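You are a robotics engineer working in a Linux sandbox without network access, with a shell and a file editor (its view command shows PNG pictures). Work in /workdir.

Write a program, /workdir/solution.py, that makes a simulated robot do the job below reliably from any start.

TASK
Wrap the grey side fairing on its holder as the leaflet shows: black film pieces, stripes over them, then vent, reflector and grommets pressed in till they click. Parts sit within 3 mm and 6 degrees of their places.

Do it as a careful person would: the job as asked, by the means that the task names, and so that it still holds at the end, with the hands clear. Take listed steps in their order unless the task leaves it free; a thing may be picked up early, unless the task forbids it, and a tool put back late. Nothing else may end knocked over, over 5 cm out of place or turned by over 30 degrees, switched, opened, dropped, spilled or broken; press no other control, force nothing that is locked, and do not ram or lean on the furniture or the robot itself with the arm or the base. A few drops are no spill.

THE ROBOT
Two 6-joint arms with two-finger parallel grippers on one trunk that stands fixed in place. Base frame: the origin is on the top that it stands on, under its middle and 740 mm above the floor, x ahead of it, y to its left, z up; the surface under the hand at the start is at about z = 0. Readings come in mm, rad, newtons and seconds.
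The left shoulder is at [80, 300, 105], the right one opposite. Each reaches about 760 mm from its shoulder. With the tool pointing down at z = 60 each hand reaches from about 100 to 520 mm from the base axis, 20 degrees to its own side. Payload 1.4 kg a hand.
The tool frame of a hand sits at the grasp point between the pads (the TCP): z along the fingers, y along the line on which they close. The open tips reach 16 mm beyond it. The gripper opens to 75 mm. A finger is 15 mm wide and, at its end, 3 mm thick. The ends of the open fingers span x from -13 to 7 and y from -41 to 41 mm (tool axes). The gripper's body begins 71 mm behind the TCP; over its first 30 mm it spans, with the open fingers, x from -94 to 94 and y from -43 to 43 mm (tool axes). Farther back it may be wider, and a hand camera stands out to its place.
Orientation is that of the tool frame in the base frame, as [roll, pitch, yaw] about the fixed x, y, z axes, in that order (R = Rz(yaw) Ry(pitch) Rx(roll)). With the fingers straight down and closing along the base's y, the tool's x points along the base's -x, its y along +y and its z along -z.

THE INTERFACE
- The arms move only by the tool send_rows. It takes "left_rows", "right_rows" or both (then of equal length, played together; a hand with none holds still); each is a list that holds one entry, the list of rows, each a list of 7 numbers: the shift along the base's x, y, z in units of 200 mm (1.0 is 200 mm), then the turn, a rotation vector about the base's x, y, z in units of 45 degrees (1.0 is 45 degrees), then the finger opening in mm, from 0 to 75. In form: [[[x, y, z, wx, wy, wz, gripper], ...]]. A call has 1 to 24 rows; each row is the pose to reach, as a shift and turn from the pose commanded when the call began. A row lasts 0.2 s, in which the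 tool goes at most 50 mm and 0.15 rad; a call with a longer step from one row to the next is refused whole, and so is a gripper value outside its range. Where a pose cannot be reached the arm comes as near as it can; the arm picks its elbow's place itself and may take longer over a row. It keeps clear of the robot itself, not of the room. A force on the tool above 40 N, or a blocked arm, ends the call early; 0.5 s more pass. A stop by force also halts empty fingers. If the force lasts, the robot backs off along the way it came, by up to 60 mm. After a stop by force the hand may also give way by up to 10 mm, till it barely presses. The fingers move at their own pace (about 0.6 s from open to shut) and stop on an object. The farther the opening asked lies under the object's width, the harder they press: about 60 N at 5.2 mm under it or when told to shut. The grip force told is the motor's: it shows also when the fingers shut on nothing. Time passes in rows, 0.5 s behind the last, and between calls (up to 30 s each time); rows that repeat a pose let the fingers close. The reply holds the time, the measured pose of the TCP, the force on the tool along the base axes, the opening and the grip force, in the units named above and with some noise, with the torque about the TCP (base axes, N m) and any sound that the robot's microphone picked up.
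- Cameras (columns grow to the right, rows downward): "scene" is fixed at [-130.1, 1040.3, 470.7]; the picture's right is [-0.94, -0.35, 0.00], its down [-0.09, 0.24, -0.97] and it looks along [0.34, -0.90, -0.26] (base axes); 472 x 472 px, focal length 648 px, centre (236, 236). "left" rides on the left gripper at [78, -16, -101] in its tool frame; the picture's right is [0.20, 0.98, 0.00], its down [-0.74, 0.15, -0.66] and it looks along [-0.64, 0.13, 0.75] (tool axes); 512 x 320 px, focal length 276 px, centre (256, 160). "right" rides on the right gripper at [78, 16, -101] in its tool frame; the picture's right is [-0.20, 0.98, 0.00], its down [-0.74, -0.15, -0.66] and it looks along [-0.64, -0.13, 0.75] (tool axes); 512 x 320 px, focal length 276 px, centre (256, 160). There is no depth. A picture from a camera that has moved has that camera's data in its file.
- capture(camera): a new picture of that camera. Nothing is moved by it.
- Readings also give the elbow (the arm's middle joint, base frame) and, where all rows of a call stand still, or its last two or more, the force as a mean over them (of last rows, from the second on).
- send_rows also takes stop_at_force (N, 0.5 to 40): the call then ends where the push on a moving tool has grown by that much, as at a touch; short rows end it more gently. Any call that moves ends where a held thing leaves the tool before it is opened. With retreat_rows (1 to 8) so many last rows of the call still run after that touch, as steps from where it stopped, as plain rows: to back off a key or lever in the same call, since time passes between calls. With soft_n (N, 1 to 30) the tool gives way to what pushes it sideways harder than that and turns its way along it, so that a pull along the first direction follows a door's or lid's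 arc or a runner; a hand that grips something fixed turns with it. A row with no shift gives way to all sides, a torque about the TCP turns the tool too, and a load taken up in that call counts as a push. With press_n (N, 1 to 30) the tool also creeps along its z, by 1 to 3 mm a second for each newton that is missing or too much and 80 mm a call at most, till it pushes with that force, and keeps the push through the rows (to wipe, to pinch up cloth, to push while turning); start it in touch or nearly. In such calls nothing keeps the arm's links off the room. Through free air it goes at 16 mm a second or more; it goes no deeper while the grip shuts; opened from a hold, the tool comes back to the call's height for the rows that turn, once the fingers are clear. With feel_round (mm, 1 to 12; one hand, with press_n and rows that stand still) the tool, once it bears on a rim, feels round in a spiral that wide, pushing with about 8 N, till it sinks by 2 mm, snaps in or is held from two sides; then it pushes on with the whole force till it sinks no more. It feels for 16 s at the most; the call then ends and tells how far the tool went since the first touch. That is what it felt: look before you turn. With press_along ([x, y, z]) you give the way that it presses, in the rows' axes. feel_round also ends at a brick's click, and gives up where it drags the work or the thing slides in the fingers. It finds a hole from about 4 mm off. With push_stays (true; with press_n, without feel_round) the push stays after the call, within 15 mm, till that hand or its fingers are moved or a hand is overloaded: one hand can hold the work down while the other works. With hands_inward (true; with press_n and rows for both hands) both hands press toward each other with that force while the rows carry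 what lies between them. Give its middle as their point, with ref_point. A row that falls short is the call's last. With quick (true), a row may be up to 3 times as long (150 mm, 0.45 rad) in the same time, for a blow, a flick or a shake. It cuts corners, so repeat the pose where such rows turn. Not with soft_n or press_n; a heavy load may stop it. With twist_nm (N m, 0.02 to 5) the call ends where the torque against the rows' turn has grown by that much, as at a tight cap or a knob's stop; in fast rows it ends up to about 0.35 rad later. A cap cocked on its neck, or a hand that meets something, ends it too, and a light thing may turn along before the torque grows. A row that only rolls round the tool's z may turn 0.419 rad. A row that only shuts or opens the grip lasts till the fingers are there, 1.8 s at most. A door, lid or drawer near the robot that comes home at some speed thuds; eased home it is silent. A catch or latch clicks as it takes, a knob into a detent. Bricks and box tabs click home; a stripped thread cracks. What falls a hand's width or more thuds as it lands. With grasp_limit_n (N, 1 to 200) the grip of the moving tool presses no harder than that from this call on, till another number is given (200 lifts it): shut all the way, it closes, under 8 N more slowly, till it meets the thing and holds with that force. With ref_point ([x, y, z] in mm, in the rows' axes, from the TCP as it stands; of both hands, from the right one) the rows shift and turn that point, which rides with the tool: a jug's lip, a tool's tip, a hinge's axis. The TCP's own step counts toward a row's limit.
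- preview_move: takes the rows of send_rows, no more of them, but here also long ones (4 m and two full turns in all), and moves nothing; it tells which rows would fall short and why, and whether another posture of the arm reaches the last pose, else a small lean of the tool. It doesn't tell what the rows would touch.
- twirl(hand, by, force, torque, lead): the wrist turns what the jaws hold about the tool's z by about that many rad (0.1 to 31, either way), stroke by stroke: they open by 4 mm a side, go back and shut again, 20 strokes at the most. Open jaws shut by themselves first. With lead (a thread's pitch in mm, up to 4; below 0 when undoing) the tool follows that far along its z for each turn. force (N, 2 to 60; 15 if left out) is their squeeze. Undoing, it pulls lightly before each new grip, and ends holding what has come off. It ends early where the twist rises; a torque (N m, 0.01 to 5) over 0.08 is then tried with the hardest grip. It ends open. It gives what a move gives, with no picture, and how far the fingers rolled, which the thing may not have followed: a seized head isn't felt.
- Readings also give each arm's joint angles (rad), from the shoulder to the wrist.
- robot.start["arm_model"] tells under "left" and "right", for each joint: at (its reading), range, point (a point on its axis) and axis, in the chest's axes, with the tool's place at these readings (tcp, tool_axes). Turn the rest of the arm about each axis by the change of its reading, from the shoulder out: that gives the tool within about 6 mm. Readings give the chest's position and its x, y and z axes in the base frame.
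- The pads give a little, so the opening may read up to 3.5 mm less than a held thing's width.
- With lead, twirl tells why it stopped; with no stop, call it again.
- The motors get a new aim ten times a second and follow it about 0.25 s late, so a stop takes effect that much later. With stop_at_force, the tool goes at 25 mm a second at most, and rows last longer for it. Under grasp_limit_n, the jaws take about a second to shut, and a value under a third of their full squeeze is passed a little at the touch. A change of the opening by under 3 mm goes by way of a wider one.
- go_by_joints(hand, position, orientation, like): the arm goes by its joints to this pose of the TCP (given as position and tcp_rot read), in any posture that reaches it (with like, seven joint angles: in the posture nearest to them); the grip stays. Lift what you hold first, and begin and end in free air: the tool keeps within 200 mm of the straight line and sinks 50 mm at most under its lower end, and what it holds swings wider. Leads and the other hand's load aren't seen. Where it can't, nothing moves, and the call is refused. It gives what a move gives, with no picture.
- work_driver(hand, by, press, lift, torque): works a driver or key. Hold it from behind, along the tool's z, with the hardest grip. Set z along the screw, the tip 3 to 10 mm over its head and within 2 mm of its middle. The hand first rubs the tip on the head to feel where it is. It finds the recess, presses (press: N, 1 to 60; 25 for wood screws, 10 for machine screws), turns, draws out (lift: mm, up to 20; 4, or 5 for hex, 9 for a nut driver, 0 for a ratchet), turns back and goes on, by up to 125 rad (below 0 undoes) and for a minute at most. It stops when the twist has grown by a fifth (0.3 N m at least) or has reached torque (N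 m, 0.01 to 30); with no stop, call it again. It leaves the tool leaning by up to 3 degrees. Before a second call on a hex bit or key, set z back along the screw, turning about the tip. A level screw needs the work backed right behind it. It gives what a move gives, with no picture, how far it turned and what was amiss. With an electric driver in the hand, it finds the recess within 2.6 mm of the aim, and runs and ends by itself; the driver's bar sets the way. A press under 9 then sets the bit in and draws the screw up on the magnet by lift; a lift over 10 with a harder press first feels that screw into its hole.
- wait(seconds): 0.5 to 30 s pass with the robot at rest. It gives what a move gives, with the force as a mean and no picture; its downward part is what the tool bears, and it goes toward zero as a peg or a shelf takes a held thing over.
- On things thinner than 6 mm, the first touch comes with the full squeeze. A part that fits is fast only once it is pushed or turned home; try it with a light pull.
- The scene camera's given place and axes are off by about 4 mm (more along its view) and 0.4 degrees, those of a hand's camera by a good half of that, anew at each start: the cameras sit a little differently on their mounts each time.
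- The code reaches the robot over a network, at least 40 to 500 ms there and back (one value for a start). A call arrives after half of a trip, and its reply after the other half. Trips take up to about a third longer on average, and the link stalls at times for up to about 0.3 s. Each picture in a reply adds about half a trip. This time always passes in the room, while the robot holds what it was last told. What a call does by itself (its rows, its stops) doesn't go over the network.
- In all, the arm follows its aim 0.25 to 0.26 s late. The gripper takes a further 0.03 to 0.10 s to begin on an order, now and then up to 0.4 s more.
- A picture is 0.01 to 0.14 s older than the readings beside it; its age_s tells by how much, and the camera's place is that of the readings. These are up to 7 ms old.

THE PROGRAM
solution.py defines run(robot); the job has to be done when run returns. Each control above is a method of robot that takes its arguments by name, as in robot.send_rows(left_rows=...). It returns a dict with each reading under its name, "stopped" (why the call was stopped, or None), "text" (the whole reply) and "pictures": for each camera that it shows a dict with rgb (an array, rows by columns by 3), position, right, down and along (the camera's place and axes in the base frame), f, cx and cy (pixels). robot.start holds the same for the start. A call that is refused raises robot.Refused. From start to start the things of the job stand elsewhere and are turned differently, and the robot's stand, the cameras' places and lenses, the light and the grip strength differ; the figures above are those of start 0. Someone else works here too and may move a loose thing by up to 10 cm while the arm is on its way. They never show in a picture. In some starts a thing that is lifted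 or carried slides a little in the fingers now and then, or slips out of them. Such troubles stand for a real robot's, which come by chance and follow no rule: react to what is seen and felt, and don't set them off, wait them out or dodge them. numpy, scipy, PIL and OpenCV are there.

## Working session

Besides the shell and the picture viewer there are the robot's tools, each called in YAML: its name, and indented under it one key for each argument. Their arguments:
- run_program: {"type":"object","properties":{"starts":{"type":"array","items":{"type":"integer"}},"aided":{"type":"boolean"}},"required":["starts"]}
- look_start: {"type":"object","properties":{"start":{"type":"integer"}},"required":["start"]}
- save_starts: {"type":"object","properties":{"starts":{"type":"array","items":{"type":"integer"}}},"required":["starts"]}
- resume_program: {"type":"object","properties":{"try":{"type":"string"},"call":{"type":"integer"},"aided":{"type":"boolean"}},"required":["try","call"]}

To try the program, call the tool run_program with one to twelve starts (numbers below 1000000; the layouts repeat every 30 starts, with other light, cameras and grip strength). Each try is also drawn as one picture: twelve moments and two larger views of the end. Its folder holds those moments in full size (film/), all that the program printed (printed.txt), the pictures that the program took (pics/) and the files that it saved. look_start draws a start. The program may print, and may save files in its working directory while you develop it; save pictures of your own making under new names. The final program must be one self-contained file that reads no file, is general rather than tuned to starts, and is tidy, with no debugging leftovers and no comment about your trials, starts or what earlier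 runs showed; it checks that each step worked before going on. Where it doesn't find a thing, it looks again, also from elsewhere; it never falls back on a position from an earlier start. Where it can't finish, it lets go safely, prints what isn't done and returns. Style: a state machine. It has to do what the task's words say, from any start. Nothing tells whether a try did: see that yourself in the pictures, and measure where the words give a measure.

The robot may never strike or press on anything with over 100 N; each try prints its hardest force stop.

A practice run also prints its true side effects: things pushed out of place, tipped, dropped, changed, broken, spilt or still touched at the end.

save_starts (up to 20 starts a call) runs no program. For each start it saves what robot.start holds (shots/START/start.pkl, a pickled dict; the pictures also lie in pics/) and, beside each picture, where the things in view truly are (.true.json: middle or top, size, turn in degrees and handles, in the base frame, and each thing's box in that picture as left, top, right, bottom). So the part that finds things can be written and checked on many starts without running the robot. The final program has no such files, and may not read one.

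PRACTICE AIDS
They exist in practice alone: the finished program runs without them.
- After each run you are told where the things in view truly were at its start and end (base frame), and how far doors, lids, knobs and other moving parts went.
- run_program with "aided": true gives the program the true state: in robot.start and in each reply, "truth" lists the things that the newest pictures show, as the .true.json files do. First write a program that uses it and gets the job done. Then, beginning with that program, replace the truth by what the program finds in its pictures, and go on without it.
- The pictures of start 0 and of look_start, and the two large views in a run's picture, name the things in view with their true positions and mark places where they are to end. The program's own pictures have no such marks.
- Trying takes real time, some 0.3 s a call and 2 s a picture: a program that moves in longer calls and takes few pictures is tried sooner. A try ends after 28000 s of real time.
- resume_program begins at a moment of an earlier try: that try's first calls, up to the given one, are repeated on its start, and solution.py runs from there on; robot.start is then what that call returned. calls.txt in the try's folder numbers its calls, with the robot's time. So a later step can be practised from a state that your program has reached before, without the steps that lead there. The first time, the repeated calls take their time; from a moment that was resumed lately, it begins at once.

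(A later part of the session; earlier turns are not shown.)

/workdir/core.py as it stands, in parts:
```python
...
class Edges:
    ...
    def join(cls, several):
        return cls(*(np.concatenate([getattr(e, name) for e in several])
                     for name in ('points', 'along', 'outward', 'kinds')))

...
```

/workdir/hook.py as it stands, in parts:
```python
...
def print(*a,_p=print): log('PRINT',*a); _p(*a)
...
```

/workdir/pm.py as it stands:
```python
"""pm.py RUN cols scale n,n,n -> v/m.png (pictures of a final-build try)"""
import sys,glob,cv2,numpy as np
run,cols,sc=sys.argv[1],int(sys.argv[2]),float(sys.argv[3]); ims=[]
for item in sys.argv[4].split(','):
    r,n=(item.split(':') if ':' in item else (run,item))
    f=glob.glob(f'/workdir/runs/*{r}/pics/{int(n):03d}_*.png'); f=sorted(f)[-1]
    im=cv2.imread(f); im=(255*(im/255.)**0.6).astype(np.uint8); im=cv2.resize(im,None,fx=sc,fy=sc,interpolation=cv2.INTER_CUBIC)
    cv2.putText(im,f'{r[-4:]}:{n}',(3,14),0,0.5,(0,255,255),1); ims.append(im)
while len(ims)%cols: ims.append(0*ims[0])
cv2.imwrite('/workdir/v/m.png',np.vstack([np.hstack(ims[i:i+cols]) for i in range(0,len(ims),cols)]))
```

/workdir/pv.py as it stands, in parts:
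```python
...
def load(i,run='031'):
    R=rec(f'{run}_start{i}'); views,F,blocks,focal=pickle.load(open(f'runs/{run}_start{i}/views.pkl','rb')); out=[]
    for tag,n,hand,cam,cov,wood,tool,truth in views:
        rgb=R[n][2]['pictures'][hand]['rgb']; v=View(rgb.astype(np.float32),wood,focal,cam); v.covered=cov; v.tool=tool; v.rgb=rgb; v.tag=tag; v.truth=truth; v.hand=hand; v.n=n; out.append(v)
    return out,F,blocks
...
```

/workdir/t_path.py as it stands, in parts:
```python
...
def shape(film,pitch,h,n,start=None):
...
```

View /workdir/v/m.png

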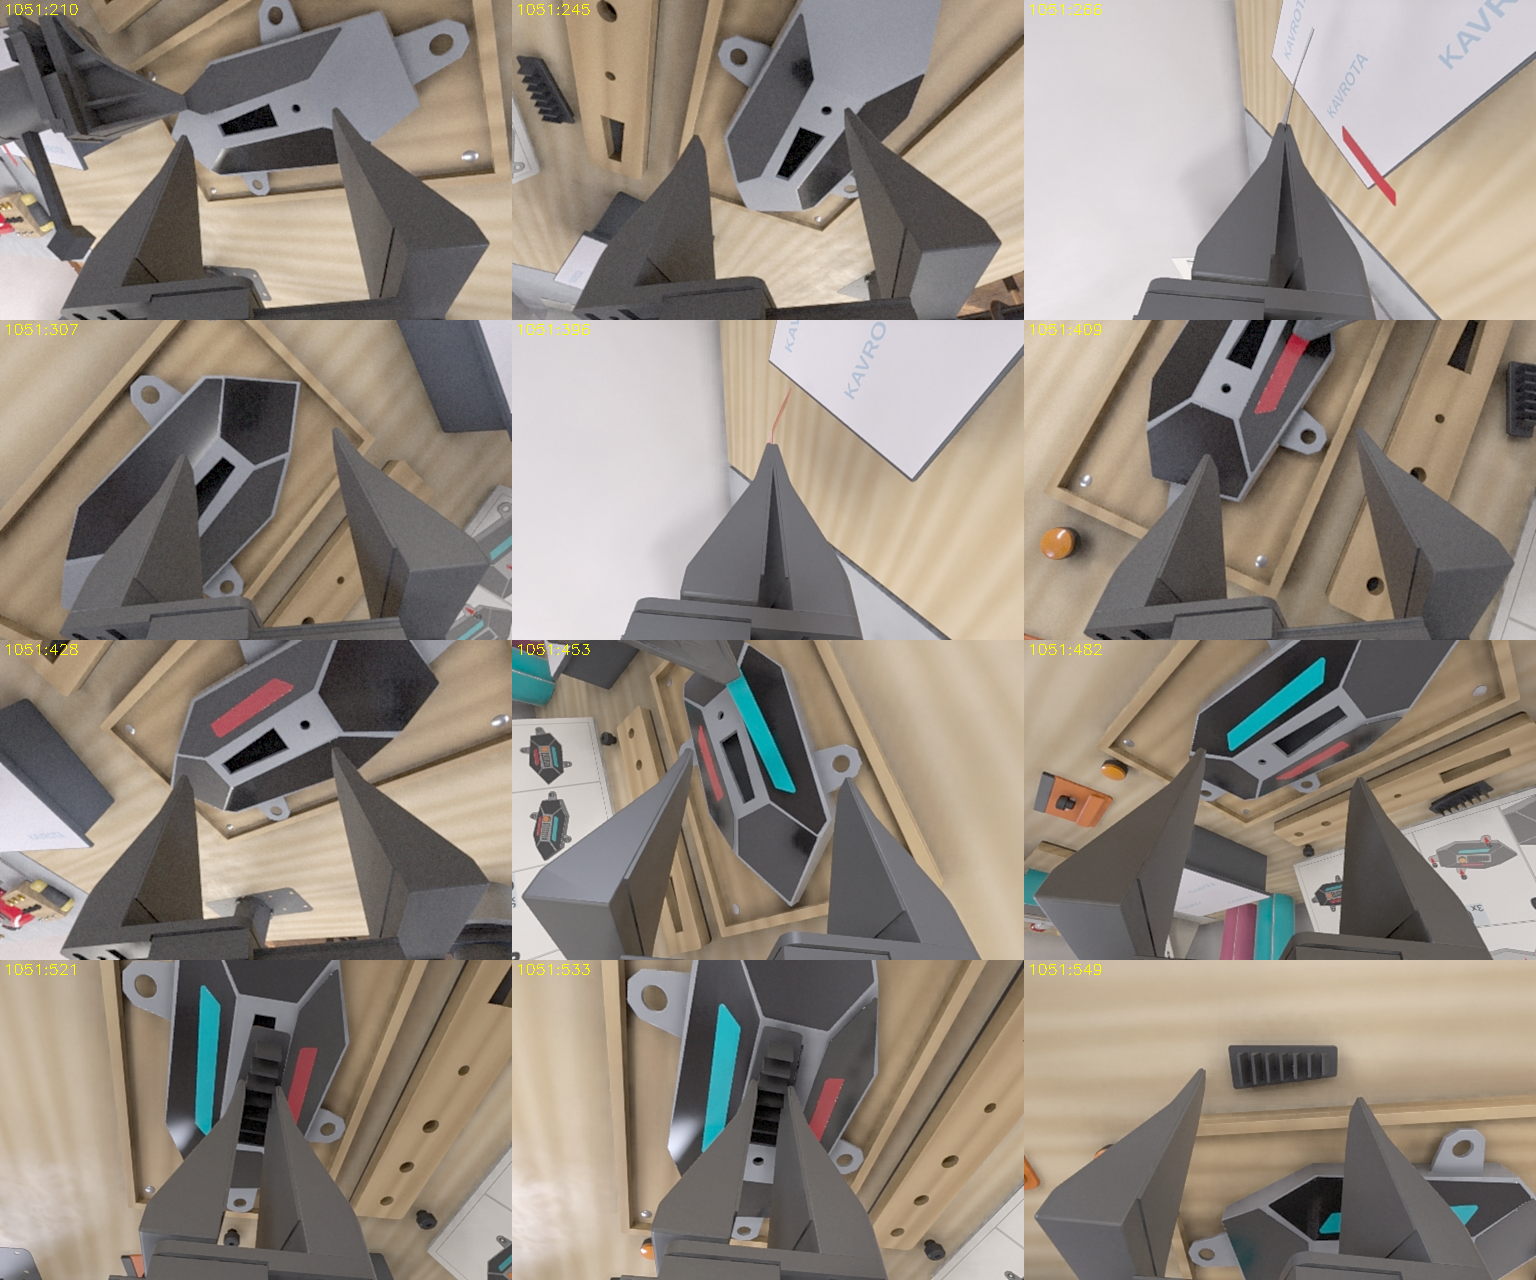

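```bash
cd /workdir && python3 - <<'E'
import cv2,numpy as np,glob
def crop(run,n,x0,y0,x1,y1,sc=5):
    f=sorted(glob.glob(f'runs/{run}/pics/{n:03d}_*.png'))[-1]
    im=cv2.imread(f)[y0:y1,x0:x1]; im=(255*(im/255.)**0.55).astype(np.uint8)
    im=cv2.resize(im,None,fx=sc,fy=sc,interpolation=cv2.INTER_CUBIC); cv2.putText(im,str(n),(3,14),0,0.5,(0,255,255),1); return im
r='070_start1051'
a=[crop(r,521,270,0,370,110),crop(r,524,270,0,370,110),crop(r,533,290,0,390,110)]
b=[crop(r,428,150,70,250,180),crop(r,453,170,130,270,240),crop(r,482,290,30,390,140)]
cv2.imwrite('v/m.png',np.vstack([np.hstack(a),np.hstack(b)]))
E
```

```text
(no output)
```

View /workdir/v/m.png

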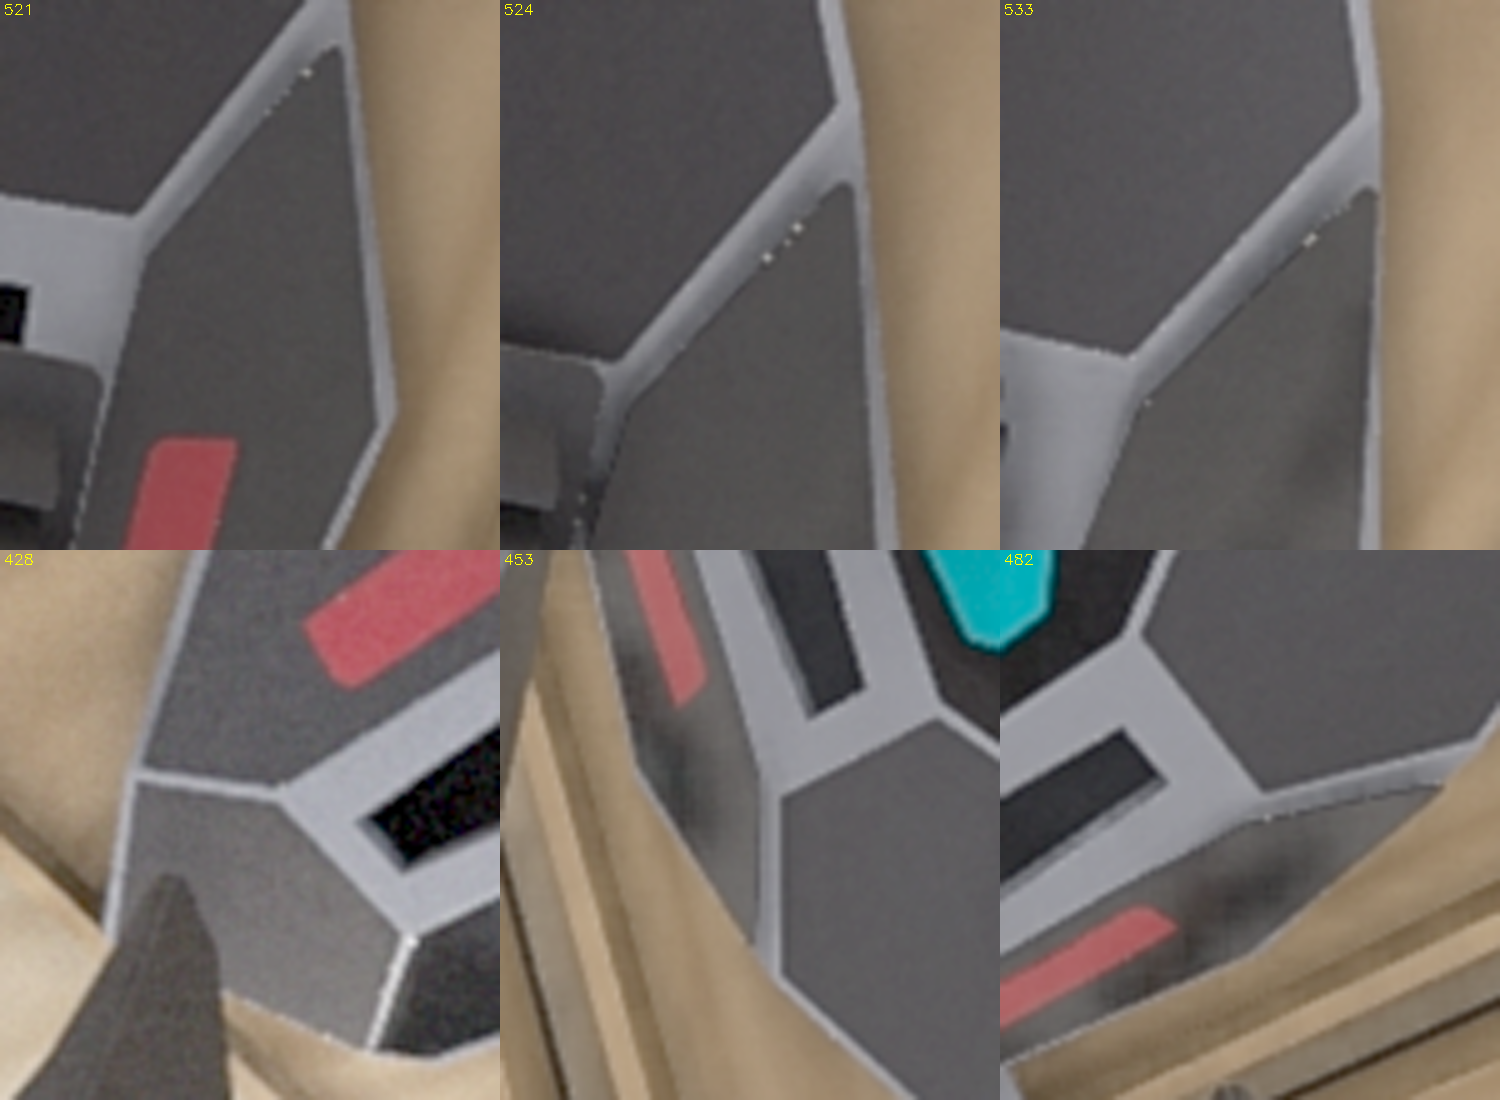

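```bash
cd /workdir && cat ev70.py | head -30; OMP_NUM_THREADS=1 python3 meas.py 070 1051:318,59; python3 - <<'E'
import cv2,numpy as np,glob
def crop(run,n,x0,y0,x1,y1,sc=4):
    f=sorted(glob.glob(f'runs/{run}/pics/{n:03d}_*.png'))[-1]
    im=cv2.imread(f)[y0:y1,x0:x1]; im=(255*(im/255.)**0.55).astype(np.uint8)
    im=cv2.resize(im,None,fx=sc,fy=sc,interpolation=cv2.INTER_CUBIC); cv2.putText(im,str(n),(3,14),0,0.5,(0,255,255),1); return im
r='070_start1051'
a=[crop(r,210,150,40,270,160),crop(r,245,190,100,310,220),crop(r,307,210,100,330,220)]
cv2.imwrite('v/m1.png',np.hstack(a))
E
python3 pm.py 070_start1051 3 1.0 268,274,282,336,341,349,377,398,401; python3 -c "
import cv2,numpy as np
a=cv2.imread('/workdir/v/m.png'); b=cv2.imread('/workdir/v/m1.png'); b=np.pad(b,((0,0),(0,a.shape[1]-b.shape[1]),(0,0))); cv2.imwrite('/workdir/v/m.png',np.vstack([b,a]))"
```

```text
import numpy as np, core as c
# true end positions (x,y,z,yaw) as reported
T={
1050:dict(long=(232,-180,35,-91),teal=(239,-181,38,-89),tapered=(306,-187,35,-89),red=(301,-186,38,-89),pointed=(265,-98,35,-90),short=(271,-266,34,-89),vent=(270,-170),refl=(270,-219),g=[(336,-220),(199,-139)]),
1051:dict(long=(282,71,35,-91),teal=(288,71,38,-89),tapered=(357,63,40,-90),red=(350,64,38,-90),pointed=(314,155,34,-90),short=(320,-16,33,-88),vent=(319,82),refl=(319,33),g=[(248,113),(385,31),(327,-62)]),
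1052:dict(long=(281,-26,35,-90),teal=(289,-30,38,-90),tapered=(355,-38,36,-89),red=(350,-36,38,-91),pointed=(315,53,34,-90),short=(322,-117,34,-89),vent=(319,-19),refl=(319,-68),g=[(385,-70),(327,-163),(248,12)]),
1053:dict(long=(283,-29,35,-90),teal=(290,-31,38,-90),tapered=(356,-37,35,-89),red=(351,-35,38,-90),pointed=(315,54,34,-90),short=(322,-115,34,-89),vent=(320,-20),refl=(321,-69),g=[(387,-70),(249,11),(329,-163)]),
1054:dict(long=(282,-31,35,-91),teal=(289,-30,38,-90),tapered=(356,-38,36,-89),pointed=(315,55,34,-89),short=(321,-117,33,-87),vent=(320,-19),g=[(250,12),(328,-163),(386,-70)]),
1055:dict(long=(282,-76,35,-89),teal=(288,-79,38,-90),tapered=(356,-87,35,-89),pointed=(314,6,34,-89),short=(323,-165,34,-89),vent=(320,-69),refl=(320,-118),g=[(386,-120),(328,-213),(249,-38)]),
1056:dict(long=(282,-30,35,-90),teal=(291,-30,38,-89),tapered=(356,-36,36,-90),red=(351,-36,38,-90),pointed=(314,54,34,-89),vent=(321,-20),refl=(321,-69),g=[(329,-163),(387,-70),(249,11)]),
1057:dict(long=(283,-228,35,-90),teal=(289,-230,38,-90),tapered=(356,-237,35,-90),red=(350,-234,38,-90),pointed=(314,-146,34,-89),short=(322,-316,34,-90),vent=(320,-219),refl=(320,-268),g=[(249,-189),(386,-270),(329,-363)]),
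1058:dict(long=(282,-77,35,-91),teal=(289,-79,38,-90),tapered=(357,-85,35,-89),red=(350,-85,38,-90),pointed=(315,4,35,-90),short=(321,-165,34,-89),vent=(320,-68),refl=(320,-117),g=[(386,-119),(328,-212),(250,-37)]),
1059:dict(long=(283,70,35,-91),teal=(290,69,39,-89),tapered=(358,63,35,-89),red=(350,64,38,-90),pointed=(314,153,34,-89),short=(321,-16,34,-90),vent=(320,80),refl=(320,31),g=[(386,29),(328,-64),(249,111)]),
1060:dict(long=(281,-78,35,-90),teal=(288,-79,38,-90),tapered=(355,-85,36,-89),red=(350,-85,38,-91),pointed=(313,4,34,-89),vent=(319,-68),refl=(319,-117),g=[(327,-212),(248,-37),(385,-119)]),
1061:dict(long=(282,-30,35,-90),teal=(289,-31,38,-90),tapered=(356,-38,36,-89),red=(350,-36,38,-90),pointed=(315,53,34,-90),short=(320,-118,33,-89),vent=(320,-20),refl=(319,-69),g=[(249,11),(327,-164)]),
}
F=c.turn(c.Z,-np.pi/2)
places={k:c.apply(F,np.array(v,float))[:2] for p in c.PARTS for k,v in p.places.items()}
print({k:v.round(1) for k,v in places.items()})
for s,t in T.items():
    pts=[np.array(v,float) for v in [t['vent']]+([t['refl']] if 'refl' in t else [])+t['g']]
    o=pts[0]-places['vent']
    offs=np.array([p-min(places.values(),key=lambda q:np.linalg.norm(p-o-q)) for p in pts]); o=offs.mean(0)
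    out=[]
    for f in c.FILMS:
        k=f.name.split()[0]
        if k in t:
            d=np.array(t[k][:3])-c.apply(F,c.place(f.target))-(*o,0)
            out.append(f'{k} {d[0]:+.1f},{d[1]:+.1f},{d[2]:+.0f} |{np.linalg.norm(d[:2]):.1f}|')
        else: out.append(k+' ---')
1051 long  -0.9,-0.6 -1.2d t+0 (0.82)#163 | taper +1.4,-0.5 +1.0d t-0 (0.72)#245 | point +0.3,-0.4 +0.3d t-1 (0.86)#307 | short -1.2,+0.8 +2.0d t-0 (0.88)#377 | red s +1.1,-0.0 -0.2d t+0 (0.72)#428 | teal  +0.1,+0.5 +0.7d t+1 (0.90)#482
```

View /workdir/v/m.png

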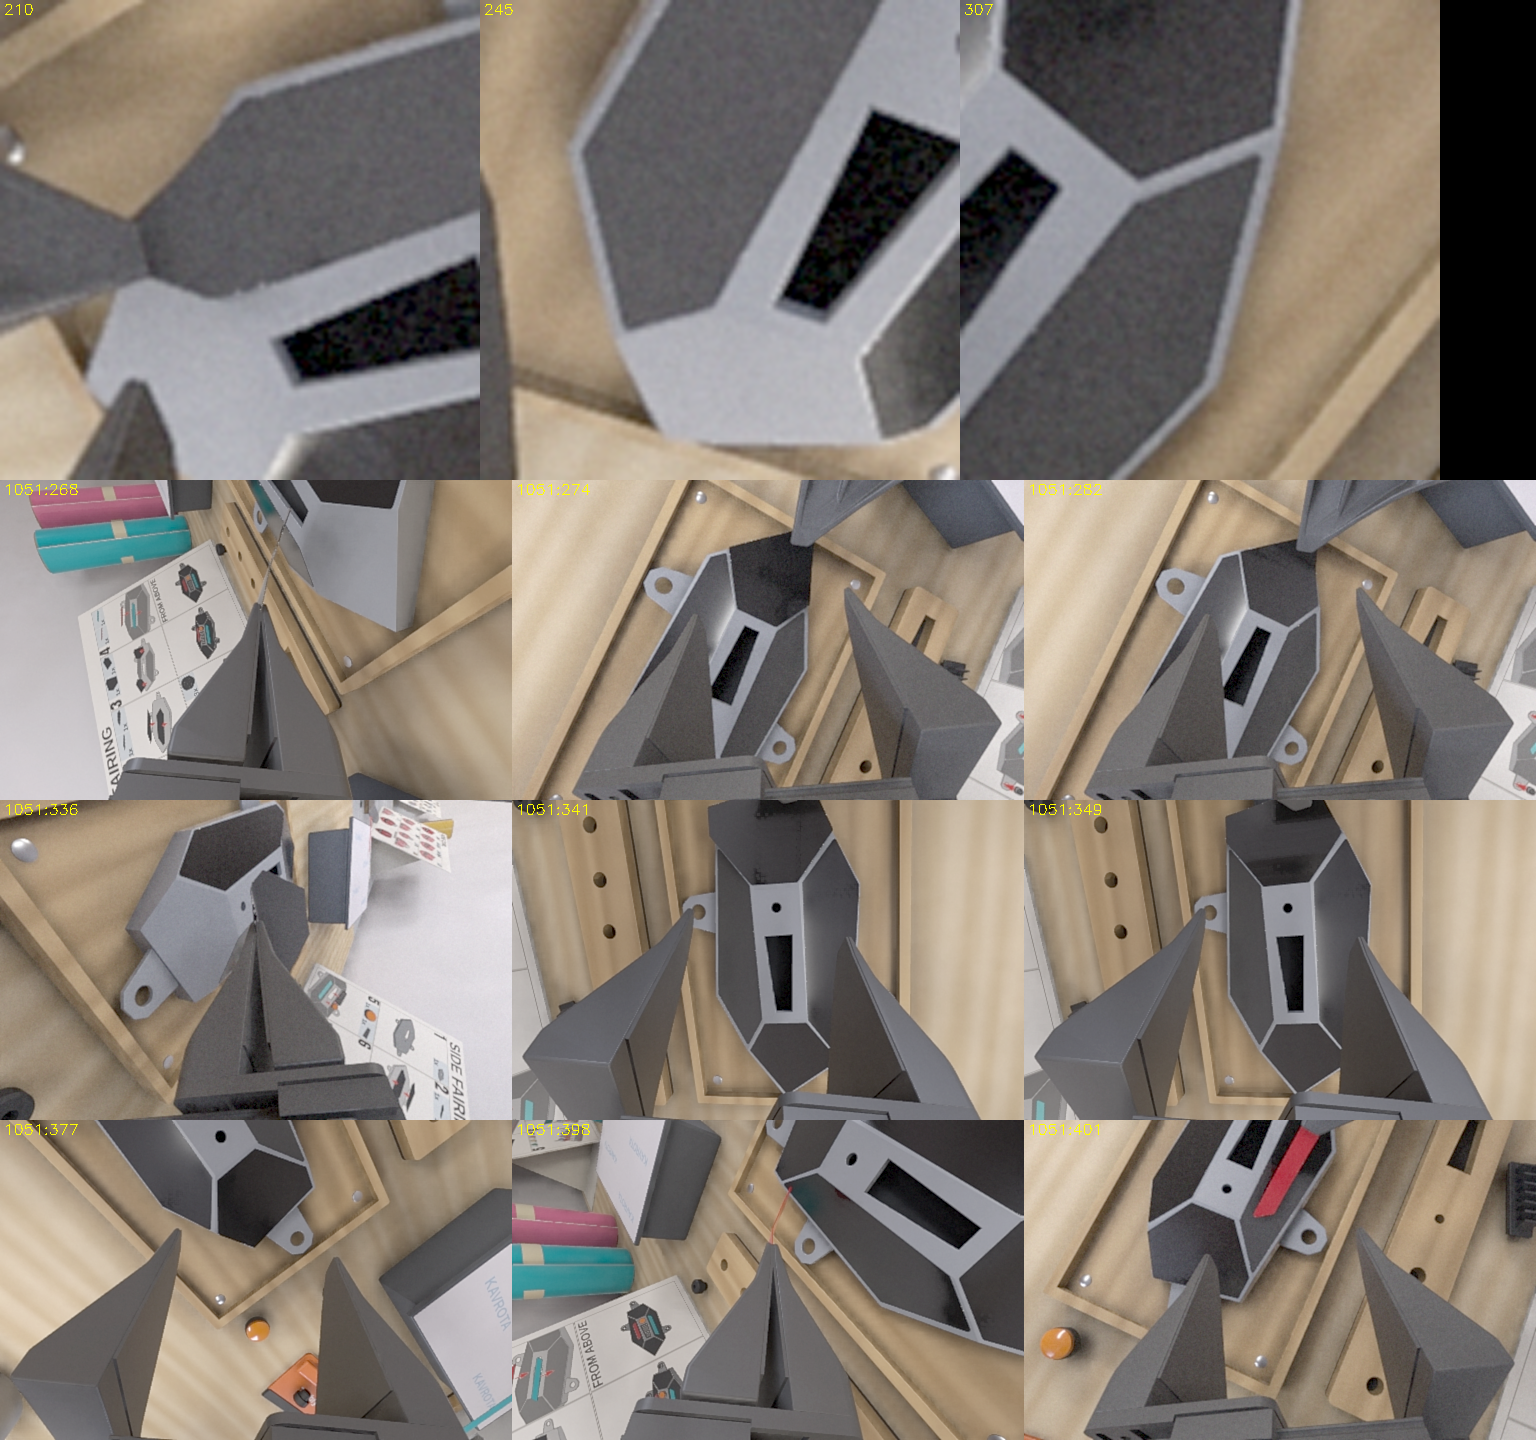

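```bash
cd /workdir && cat ends.py; ls -d runs/06[0-8]_* | tr '\n' ' '; cat > tabs.py <<'E'
import sys,glob,pickle,io
class U(pickle.Unpickler):
    def find_class(s,m,n):
        try: return super().find_class(m,n)
        except Exception: return object
for d in sorted(sum((glob.glob(f'runs/{p}_*') for p in sys.argv[1:]),[])):
    try: rec=U(open(d+'/rec.pkl','rb')).load()
    except Exception as e: continue
    hist={}
    for i,(n,k,o) in enumerate(rec):
        for t in o.get('truth') or []:
            if 'film piece' in t['name'] or 'stripe' in t['name']:
                m=t.get('middle') or t.get('top')
                if m[2]<50 and abs(m[1])<340: hist.setdefault(t['name'].split()[0],[]).append((i,round(m[2],1)))
    if not hist: continue
    out=[]
    for k,h in hist.items():
        zs=[z for i,z in h]; lo=min(zs); j=zs.index(lo); out.append(f'{k[:5]} {lo}->{max(zs[j:])}/{zs[-1]}')
    print(d[5:],len(rec),' '.join(out),flush=True)
E
timeout 200 python3 tabs.py 067 066 065 064 063
```

```text
"""ends.py RUN -> v/m.png: the fairing in the last moment of each try"""
import cv2,numpy as np,glob,sys
ims=[]
for d in sorted(glob.glob(f'runs/{sys.argv[1]}_start*')):
    im=cv2.imread(sorted(glob.glob(d+'/film/*.png'))[-1]); f=im.astype(float); b,g,r=cv2.split(f)
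    teal=((g>1.5*r)&(b>1.5*r)&(g>50)).astype(np.uint8); red=((r>2*g)&(r>1.8*b)&(r>70)).astype(np.uint8)
    k=np.ones((41,41),np.float32); s=cv2.filter2D(teal.astype(np.float32),-1,k).clip(0,60)*cv2.filter2D(red.astype(np.float32),-1,k).clip(0,40)
    ys,xs=np.nonzero(s>=s.max()-1e-3); y,x=int(np.median(ys)),int(np.median(xs))
    c=im[max(y-56,0):y+56,max(x-56,0):x+56]; c=cv2.resize((255*(c/255.)**0.55).astype(np.uint8),(400,400),interpolation=cv2.INTER_CUBIC)
    cv2.putText(c,d[-4:],(3,16),0,0.6,(0,255,255),1); ims.append(c)
while len(ims)%4: ims.append(0*ims[0])
cv2.imwrite('v/m.png',np.vstack([np.hstack(ims[i:i+4]) for i in range(0,len(ims),4)]))
runs/060_start1 runs/060_start13 runs/060_start16 runs/060_start2 runs/060_start21 runs/060_start23 runs/060_start24 runs/060_start26 runs/060_start29 runs/060_start4 runs/060_start7 runs/060_start8 runs/061_start1 runs/061_start13 runs/061_start16 runs/061_start2 runs/061_start21 runs/061_start23 runs/061_start24 runs/061_start26 runs/061_start29 runs/061_start4 runs/061_start7 runs/061_start8 runs/062_start1 runs/062_start16 runs/062_start18 runs/062_start2 runs/062_start21 runs/062_start23 runs/062_start24 runs/062_start26 runs/062_start27 runs/062_start29 runs/062_start4 runs/062_start8 runs/063_start1022 runs/063_start1023 runs/063_start1027 runs/063_start1028 runs/063_start1029 runs/063_start1033 runs/063_start1041 runs/063_start1043 runs/063_start1045 runs/063_start1046 runs/063_start1047 runs/063_start1049 runs/064_start117 runs/064_start119 runs/064_start27 runs/064_start29 runs/064_start39 runs/064_start57 runs/064_start59 runs/064_start69 runs/064_start87 runs/064_start89 runs/064_start9 runs/064_start99 runs/065_start27 runs/065_start57 runs/065_start87 runs/066_start13 runs/066_start2 runs/066_start27 runs/066_start29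 runs/066_start32 runs/066_start39 runs/066_start43 runs/066_start57 runs/066_start59 runs/066_start9 runs/067_start13 runs/067_start27 runs/067_start29 runs/067_start32 runs/067_start39 runs/067_start57 runs/067_start59 runs/067_start9 runs/068_start1033 runs/068_start1041 runs/068_start1043 runs/068_start1046 runs/068_start8 Traceback (most recent call last):
  File "/workdir/tabs.py", line 14, in <module>
    if m[2]<50 and abs(m[1])<340: hist.setdefault(t['name'].split()[0],[]).append((i,round(m[2],1)))
       ~^^^
TypeError: 'NoneType' object is not subscriptable
```

```bash
cd /workdir && python3 - <<'E'
import pickle
class U(pickle.Unpickler):
    def find_class(s,m,n):
        try: return super().find_class(m,n)
        except Exception: return object
rec=U(open('runs/067_start13/rec.pkl','rb')).load()
print(len(rec))
for n,k,o in rec[::-1]:
    t=[t for t in o.get('truth') or [] if 'film' in t['name']]
    if t: print(t[0]); break
E
for d in runs/*; do if grep -q "FINAL red" $d/log.txt 2>/dev/null; then echo -n "${d#runs/} "; fi; done; echo
```

```text
114
{'name': 'long black film piece', 'centre': [406.0, -217.0, 70.0], 'size': [166.0, 42.0, 0.0], 'yaw': 177.0, 'tilt': 0, 'foot_top_z': [69.0, 71.0]}
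035_start40 046_start30 046_start35 046_start40 046_start55 052_start40 055_start30 055_start39 055_start44 055_start56 063_start1022 063_start1023 063_start1027 063_start1028 063_start1029 063_start1033 063_start1041 063_start1043 063_start1045 063_start1046 063_start1047 063_start1049 
```

```bash
cd /workdir && cat > tabs.py <<'E'
import sys,glob,pickle,io
class U(pickle.Unpickler):
    def find_class(s,m,n):
        try: return super().find_class(m,n)
        except Exception: return object
for d in sorted(sum((glob.glob(f'runs/{p}_*') for p in sys.argv[1:]),[])):
    try: rec=U(open(d+'/rec.pkl','rb')).load()
    except Exception as e: continue
    hist={}
    for i,(n,k,o) in enumerate(rec):
        for t in o.get('truth') or []:
            if 'film piece' in t['name'] or 'stripe' in t['name']:
                m=t['centre']
                if m[2]<55 and abs(m[1])<340: hist.setdefault(t['name'].split()[0],[]).append((i,t['foot_top_z'][1],t['tilt']))
    if not hist: continue
    out=[]
    for k,h in hist.items():
        zs=[z for i,z,t in h]; lo=min(zs); j=zs.index(lo); out.append(f'{k[:5]} {lo:.0f}->{max(zs[j:]):.0f}/{zs[-1]:.0f} t{h[-1][2]}')
    print(d[5:],len(rec),' | '.join(out),flush=True)
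E
timeout 200 python3 tabs.py 035 046 052 055 063
```

```text
063_start1022 667 long 43->48/43 t19 | taper 44->47/44 t20 | point 43->48/43 t12 | short 43->47/43 t15 | red 41->44/41 t20 | teal 43->47/43 t19
063_start1023 741 long 43->46/43 t19 | taper 43->48/43 t20 | point 43->48/43 t12 | short 43->48/43 t15 | red 41->47/41 t20 | teal 42->45/42 t19
063_start1027 813 long 42->44/42 t19 | taper 43->47/43 t20 | point 43->47/43 t12 | short 43->47/43 t15 | red 41->46/41 t20 | teal 42->45/43 t19
063_start1028 711 long 42->51/42 t19 | taper 44->49/44 t20 | point 43->51/43 t12 | short 43->50/43 t15 | red 42->44/42 t20 | teal 42->44/42 t19
063_start1029 749 long 43->44/43 t19 | taper 44->45/44 t20 | point 43->45/43 t12 | short 25->31/31 t23 | red 42->43/42 t20 | teal 43->44/43 t19
063_start1033 659 long 43->47/43 t19 | taper 44->51/44 t20 | point 43->50/43 t12 | short 43->51/43 t15 | red 41->50/41 t20 | teal 43->47/43 t19
063_start1041 717 long 43->49/43 t19 | taper 43->50/43 t20 | point 43->49/43 t12 | short 43->45/43 t15 | red 42->46/42 t20 | teal 42->47/42 t19
063_start1043 808 long 43->43/43 t19 | taper 43->44/43 t20 | point 43->44/43 t12 | short 42->43/42 t15 | red 41->42/41 t20 | teal 42->43/42 t19
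063_start1045 677 long 43->59/43 t19 | taper 44->61/44 t20 | point 43->62/43 t12 | short 43->66/43 t15 | red 41->57/41 t20 | teal 42->56/43 t19
063_start1046 977 long 43->43/43 t19 | taper 43->43/43 t20 | point 43->43/43 t12 | short 43->43/43 t15 | red 41->42/41 t20 | teal 43->43/43 t19
063_start1047 782 long 43->44/43 t19 | taper 43->45/43 t20 | point 43->45/43 t12 | short 42->44/42 t15 | red 42->44/42 t20 | teal 42->43/42 t19
063_start1049 792 long 43->45/43 t19 | taper 43->48/43 t20 | point 43->48/43 t12 | short 43->48/43 t15 | red 41->46/41 t20 | teal 42->45/42 t19
```

```bash
cd /workdir && grep -h -E "plan (red|teal|long|taper)" runs/063_*/log.txt | cut -d' ' -f2- | sort | head -60; grep -n -E "meas|FINAL|STATE" runs/063_start1022/log.txt | sed -n 1,40p
```

```text
plan long film pitch [35. 35. 35. 35. 35. 35. 35. 35.] roll [0. 0. 0. 0. 0. 0. 0. 0.] skew 0 side 1 angle 70
plan long film pitch [35. 35. 35. 35. 35. 35. 35. 35.] roll [0. 0. 0. 0. 0. 0. 0. 0.] skew 0 side 1 angle 70
plan long film pitch [35. 35. 35. 35. 35. 35. 35. 35.] roll [0. 0. 0. 0. 0. 0. 0. 0.] skew 0 side 1 angle 70
plan long film pitch [35. 35. 35. 35. 35. 35. 35. 35.] roll [0. 0. 0. 0. 0. 0. 0. 0.] skew 0 side 1 angle 70
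plan long film pitch [35. 35. 35. 35. 35. 35. 35. 35.] roll [0. 0. 0. 0. 0. 0. 0. 0.] skew 0 side 1 angle 70
plan long film pitch [35. 35. 35. 35. 35. 35. 35. 35.] roll [0. 0. 0. 0. 0. 0. 0. 0.] skew 0 side 1 angle 70
plan long film pitch [35. 35. 35. 35. 35. 35. 35. 35.] roll [0. 0. 0. 0. 0. 0. 0. 0.] skew 0 side 1 angle 70
plan long film pitch [35. 35. 35. 35. 35. 35. 35. 35.] roll [0. 0. 0. 0. 0. 0. 0. 0.] skew 0 side 1 angle 70
plan long film pitch [35. 35. 35. 35. 35. 35. 35. 35.] roll [0. 0. 0. 0. 0. 0. 0. 0.] skew 0 side 1 angle 70
plan long film pitch [35. 35. 35. 35. 35. 35. 35. 35.] roll [0. 0. 0. 0. 0. 0. 0. 0.] skew 20 side 1 angle 70
plan long film pitch [35. 35. 35. 35. 35. 35. 35. 35.] roll [0. 0. 0. 0. 0. 0. 0. 0.] skew 5 side 1 angle 70
plan long film pitch [35. 35. 35. 35. 40. 50. 45. 45.] roll [0. 0. 0. 0. 0. 0. 0. 0.] skew 0 side 1 angle 70
plan red stripe pitch [35. 35. 35. 35. 35. 35. 35. 35.] roll [0. 0. 0. 0. 0. 0. 0. 0.] skew 0 side 1 angle 70
plan red stripe pitch [35. 35. 35. 35. 35. 35. 35. 35.] roll [0. 0. 0. 0. 0. 0. 0. 0.] skew 0 side 1 angle 70
plan red stripe pitch [35. 35. 35. 35. 35. 35. 35. 35.] roll [0. 0. 0. 0. 0. 0. 0. 0.] skew 5 side -1 angle 70
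plan red stripe pitch [35. 35. 35. 35. 35. 35. 35. 35.] roll [0. 0. 0. 0. 0. 0. 0. 0.] skew 5 side -1 angle 70
plan red stripe pitch [35. 35. 35. 35. 35. 35. 35. 35.] roll [0. 0. 0. 0. 0. 0. 0. 0.] skew 5 side -1 angle 70
plan red stripe pitch [35. 35. 35. 35. 35. 35. 35. 35.] roll [0. 0. 0. 0. 0. 0. 0. 0.] skew 5 side -1 angle 70
plan red stripe pitch [35. 35. 35. 35. 35. 35. 35. 35.] roll [0. 0. 0. 0. 0. 0. 0. 0.] skew 5 side -1 angle 70
plan red stripe pitch [35. 35. 35. 35. 35. 35. 35. 35.] roll [0. 0. 0. 0. 0. 0. 0. 0.] skew 5 side -1 angle 70
plan red stripe pitch [35. 35. 35. 35. 35. 40. 45. 45.] roll [0. 0. 0. 0. 0. 0. 0. 0.] skew -5 side -1 angle 70
plan red stripe pitch [40. 35. 35. 35. 35. 35. 35. 35.] roll [0. 0. 0. 0. 0. 0. 0. 0.] skew 5 side -1 angle 70
plan red stripe pitch [50. 40. 35. 35. 25. 25. 25. 25.] roll [1. 0. 0. 0. 0. 0. 0. 0.] skew 5 side 1 angle 70
plan red stripe pitch [50. 40. 35. 35. 35. 35. 35. 35.] roll [1. 0. 0. 0. 0. 0. 0. 0.] skew 5 side 1 angle 70
plan tapered film pitch [35. 20. 30. 35. 30. 25. 35. 45.] roll [1. 0. 0. 0. 0. 0. 0. 0.] skew -5 side -1 angle 70
plan tapered film pitch [35. 35. 35. 30. 35. 35. 30. 30.] roll [0. 0. 0. 0. 0. 0. 0. 0.] skew 20 side 1 angle 70
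plan tapered film pitch [35. 35. 35. 30. 35. 35. 35. 35.] roll [0. 0. 0. 0. 0. 0. 0. 0.] skew 15 side 1 angle 70
plan tapered film pitch [35. 35. 35. 35. 30. 35. 35. 35.] roll [0. 0. 0. 0. 0. 0. 0. 0.] skew 5 side 1 angle 70
plan tapered film pitch [35. 35. 35. 35. 35. 40. 40. 40.] roll [0. 0. 0. 0. 0. 0. 0. 0.] skew 0 side -1 angle 70
plan tapered film pitch [35. 35. 35. 35. 35. 40. 40. 40.] roll [0. 0. 0. 0. 0. 0. 0. 0.] skew 0 side -1 angle 70
plan tapered film pitch [35. 35. 35. 35. 35. 40. 40. 40.] roll [0. 0. 0. 0. 0. 0. 0. 0.] skew 0 side -1 angle 70
plan tapered film pitch [35. 35. 35. 35. 35. 40. 40. 40.] roll [0. 0. 0. 0. 0. 0. 0. 0.] skew 0 side -1 angle 70
plan tapered film pitch [35. 35. 35. 35. 35. 40. 40. 40.] roll [0. 0. 0. 0. 0. 0. 0. 0.] skew 15 side 1 angle 70
plan tapered film pitch [35. 35. 35. 35. 35. 40. 45. 45.] roll [0. 0. 0. 0. 0. 0. 0. 0.] skew 0 side -1 angle 70
plan tapered film pitch [40. 35. 35. 35. 30. 35. 40. 40.] roll [0. 0. 0. 0. 0. 0. 0. 0.] skew 0 side -1 angle 70
plan tapered film pitch [40. 35. 35. 35. 35. 35. 40. 45.] roll [0. 0. 0. 0. 0. 0. 0. 0.] skew -5 side -1 angle 70
plan teal stripe pitch [35. 35. 35. 35. 35. 35. 35. 35.] roll [0. 0. 0. 0. 0. 0. 0. 0.] skew -5 side 1 angle 70
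plan teal stripe pitch [35. 35. 35. 35. 35. 35. 35. 35.] roll [0. 0. 0. 0. 0. 0. 0. 0.] skew -5 side 1 angle 70
plan teal stripe pitch [35. 35. 35. 35. 35. 35. 35. 35.] roll [0. 0. 0. 0. 0. 0. 0. 0.] skew 0 side 1 angle 70
plan teal stripe pitch [35. 35. 35. 35. 35. 35. 35. 35.] roll [0. 0. 0. 0. 0. 0. 0. 0.] skew 0 side 1 angle 70
plan teal stripe pitch [35. 35. 35. 35. 35. 35. 35. 35.] roll [0. 0. 0. 0. 0. 0. 0. 0.] skew 0 side 1 angle 70
plan teal stripe pitch [35. 35. 35. 35. 35. 35. 35. 35.] roll [0. 0. 0. 0. 0. 0. 0. 0.] skew 0 side 1 angle 70
plan teal stripe pitch [35. 35. 35. 35. 35. 35. 35. 35.] roll [0. 0. 0. 0. 0. 0. 0. 0.] skew 0 side 1 angle 70
plan teal stripe pitch [35. 35. 35. 35. 35. 35. 35. 35.] roll [0. 0. 0. 0. 0. 0. 0. 0.] skew 0 side 1 angle 70
plan teal stripe pitch [35. 35. 35. 35. 35. 35. 35. 35.] roll [0. 0. 0. 0. 0. 0. 0. 0.] skew 0 side 1 angle 70
plan teal stripe pitch [35. 35. 35. 35. 35. 35. 35. 35.] roll [0. 0. 0. 0. 0. 0. 0. 0.] skew 0 side 1 angle 70
plan teal stripe pitch [35. 35. 35. 35. 35. 35. 35. 35.] roll [0. 0. 0. 0. 0. 0. 0. 0.] skew 0 side 1 angle 70
plan teal stripe pitch [35. 35. 35. 35. 35. 35. 35. 35.] roll [0. 0. 0. 0. 0. 0. 0. 0.] skew 0 side 1 angle 70
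1:[0] STATE begin survey of the bench t 0.0
2:[2] STATE calibrate survey of the bench t 2.9
13:[22] STATE calibrate survey of the bench t 41.5
25:[43] STATE find_blocks survey of the bench t 84.3
28:[49] STATE next_work  t 93.4
29:[49] STATE begin long film t 93.4
30:[49] STATE approach long film t 93.4
34:[51] STATE pinch long film t 106.3
37:[59] STATE peel long film t 117.6
39:[69] STATE carry long film t 129.6
41:[71] STATE land long film t 134.9
43:[75] meas S0.35 r0 tip  -1.4  -0.8 tab  -4.0  -2.3  -2.1 hd  1.7 sl 28 off [0. 0. 0.] skew 0 F
45:[77] meas S0.00 r1 tip   1.5   2.7 tab  -0.7   5.5  -2.2 hd -0.8 sl 12 off [1.3 5.3 1. ] skew -1 F
47:[79] meas S0.00 r2 tip  -3.2  -3.6 tab  -3.4  -0.3  -0.5 hd -1.0 sl 11 off [-0.1  1.5  2.1] skew -1 F
49:[81] meas S0.00 r3 tip   0.3   0.2 tab  -0.8   1.0  -0.5 hd -0.3 sl 13 off [1.8 1.7 2.4] skew -1 F
51:[83] meas S-0.06 r3 tip   0.6  -0.4 tab  -0.7   0.4  -1.4 hd -0.3 sl  8 off [1.8 1.7 2.4] skew -1 F
53:[85] meas S-0.11 r3 tip  -0.3  -0.3 tab  -1.2   0.9  -1.3 hd -0.7 sl  4 off [1.8 1.6 3.1] skew -1 F
55:[87] meas S-0.17 r3 tip   0.3   0.9 tab  -0.8   1.4  -1.8 hd -0.2 sl  1 off [2.4 1.2 3.7] skew -1 F
57:[89] meas S-0.43 r3 tip  -1.6  -0.9 tab  -1.5  -0.6  -1.9 hd -0.3 sl -1 off [2.9 1.1 4. ] skew -1 F
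59:[91] meas S-0.70 r3 tip  -1.4  -0.8 tab  -1.4  -0.7  -1.7 hd -0.2 sl -1 off [2.9 1.3 4. ] skew -1 F
61:[93] meas S-0.97 r3 tip  -1.2  -0.6 tab  -1.1  -0.6  -1.3 hd -0.0 sl -1 off [2.8 1.5 4. ] skew -1 F
63:[95] meas S-1.00 r3 tip  -0.9  -0.7 tab  -0.9  -0.6  -1.4 hd -0.1 sl -1 off [2.8 1.5 4. ] skew -1 F
64:[95] STATE pin long film t 170.5
67:[105] STATE smooth long film t 189.1
69:[127] STATE check long film t 280.3
71:[129] FINAL long film x y deg [-0.68 -0.46  0.08] corner 2.4 col [0.1 0.1 0.1 0.  0.1 0.1 0.  0.1 0.1]
72:[129] STATE next_work  t 283.1
73:[129] STATE begin tapered film t 283.1
74:[129] STATE approach tapered film t 283.1
78:[131] STATE pinch tapered film t 296.2
81:[139] STATE peel tapered film t 308.1
87:[157] STATE carry tapered film t 338.1
89:[159] STATE land tapered film t 342.9
91:[162] meas S0.35 r0 tip  -2.6  -3.2 tab  -4.5  -2.5  -2.1 hd -1.1 sl 25 off [0. 0. 0.] skew 0 F
93:[164] meas S0.00 r1 tip   0.0   1.6 tab  -1.6  -0.5  -1.8 hd  0.5 sl 11 off [2.5 0.1 1. ] skew 1 F
95:[166] meas S0.00 r2 tip  -0.9   1.7 tab  -1.9  -1.1  -0.7 hd  0.8 sl 12 off [ 2.5 -0.5  2. ] skew 1 F
97:[168] meas S0.00 r3 tip  -1.2  -1.4 tab  -1.3  -4.2   0.7 hd  1.1 sl 13 off [ 3.1 -0.8  2.3] skew 1 F
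99:[170] meas S0.00 r4 tip  -0.4  -0.0 tab  -0.4  -0.0   1.2 hd -0.1 sl 13 off [3.8 2.4 2. ] skew 0 F
101:[172] meas S-0.06 r4 tip   0.2  -0.6 tab  -0.6   0.2  -0.8 hd -0.1 sl  8 off [3.8 2.4 2. ] skew 0 F
103:[174] meas S-0.12 r4 tip   2.4   1.1 tab   0.6   1.5  -2.9 hd -0.2 sl  3 off [3.9 2.5 2.4] skew 0 F
```

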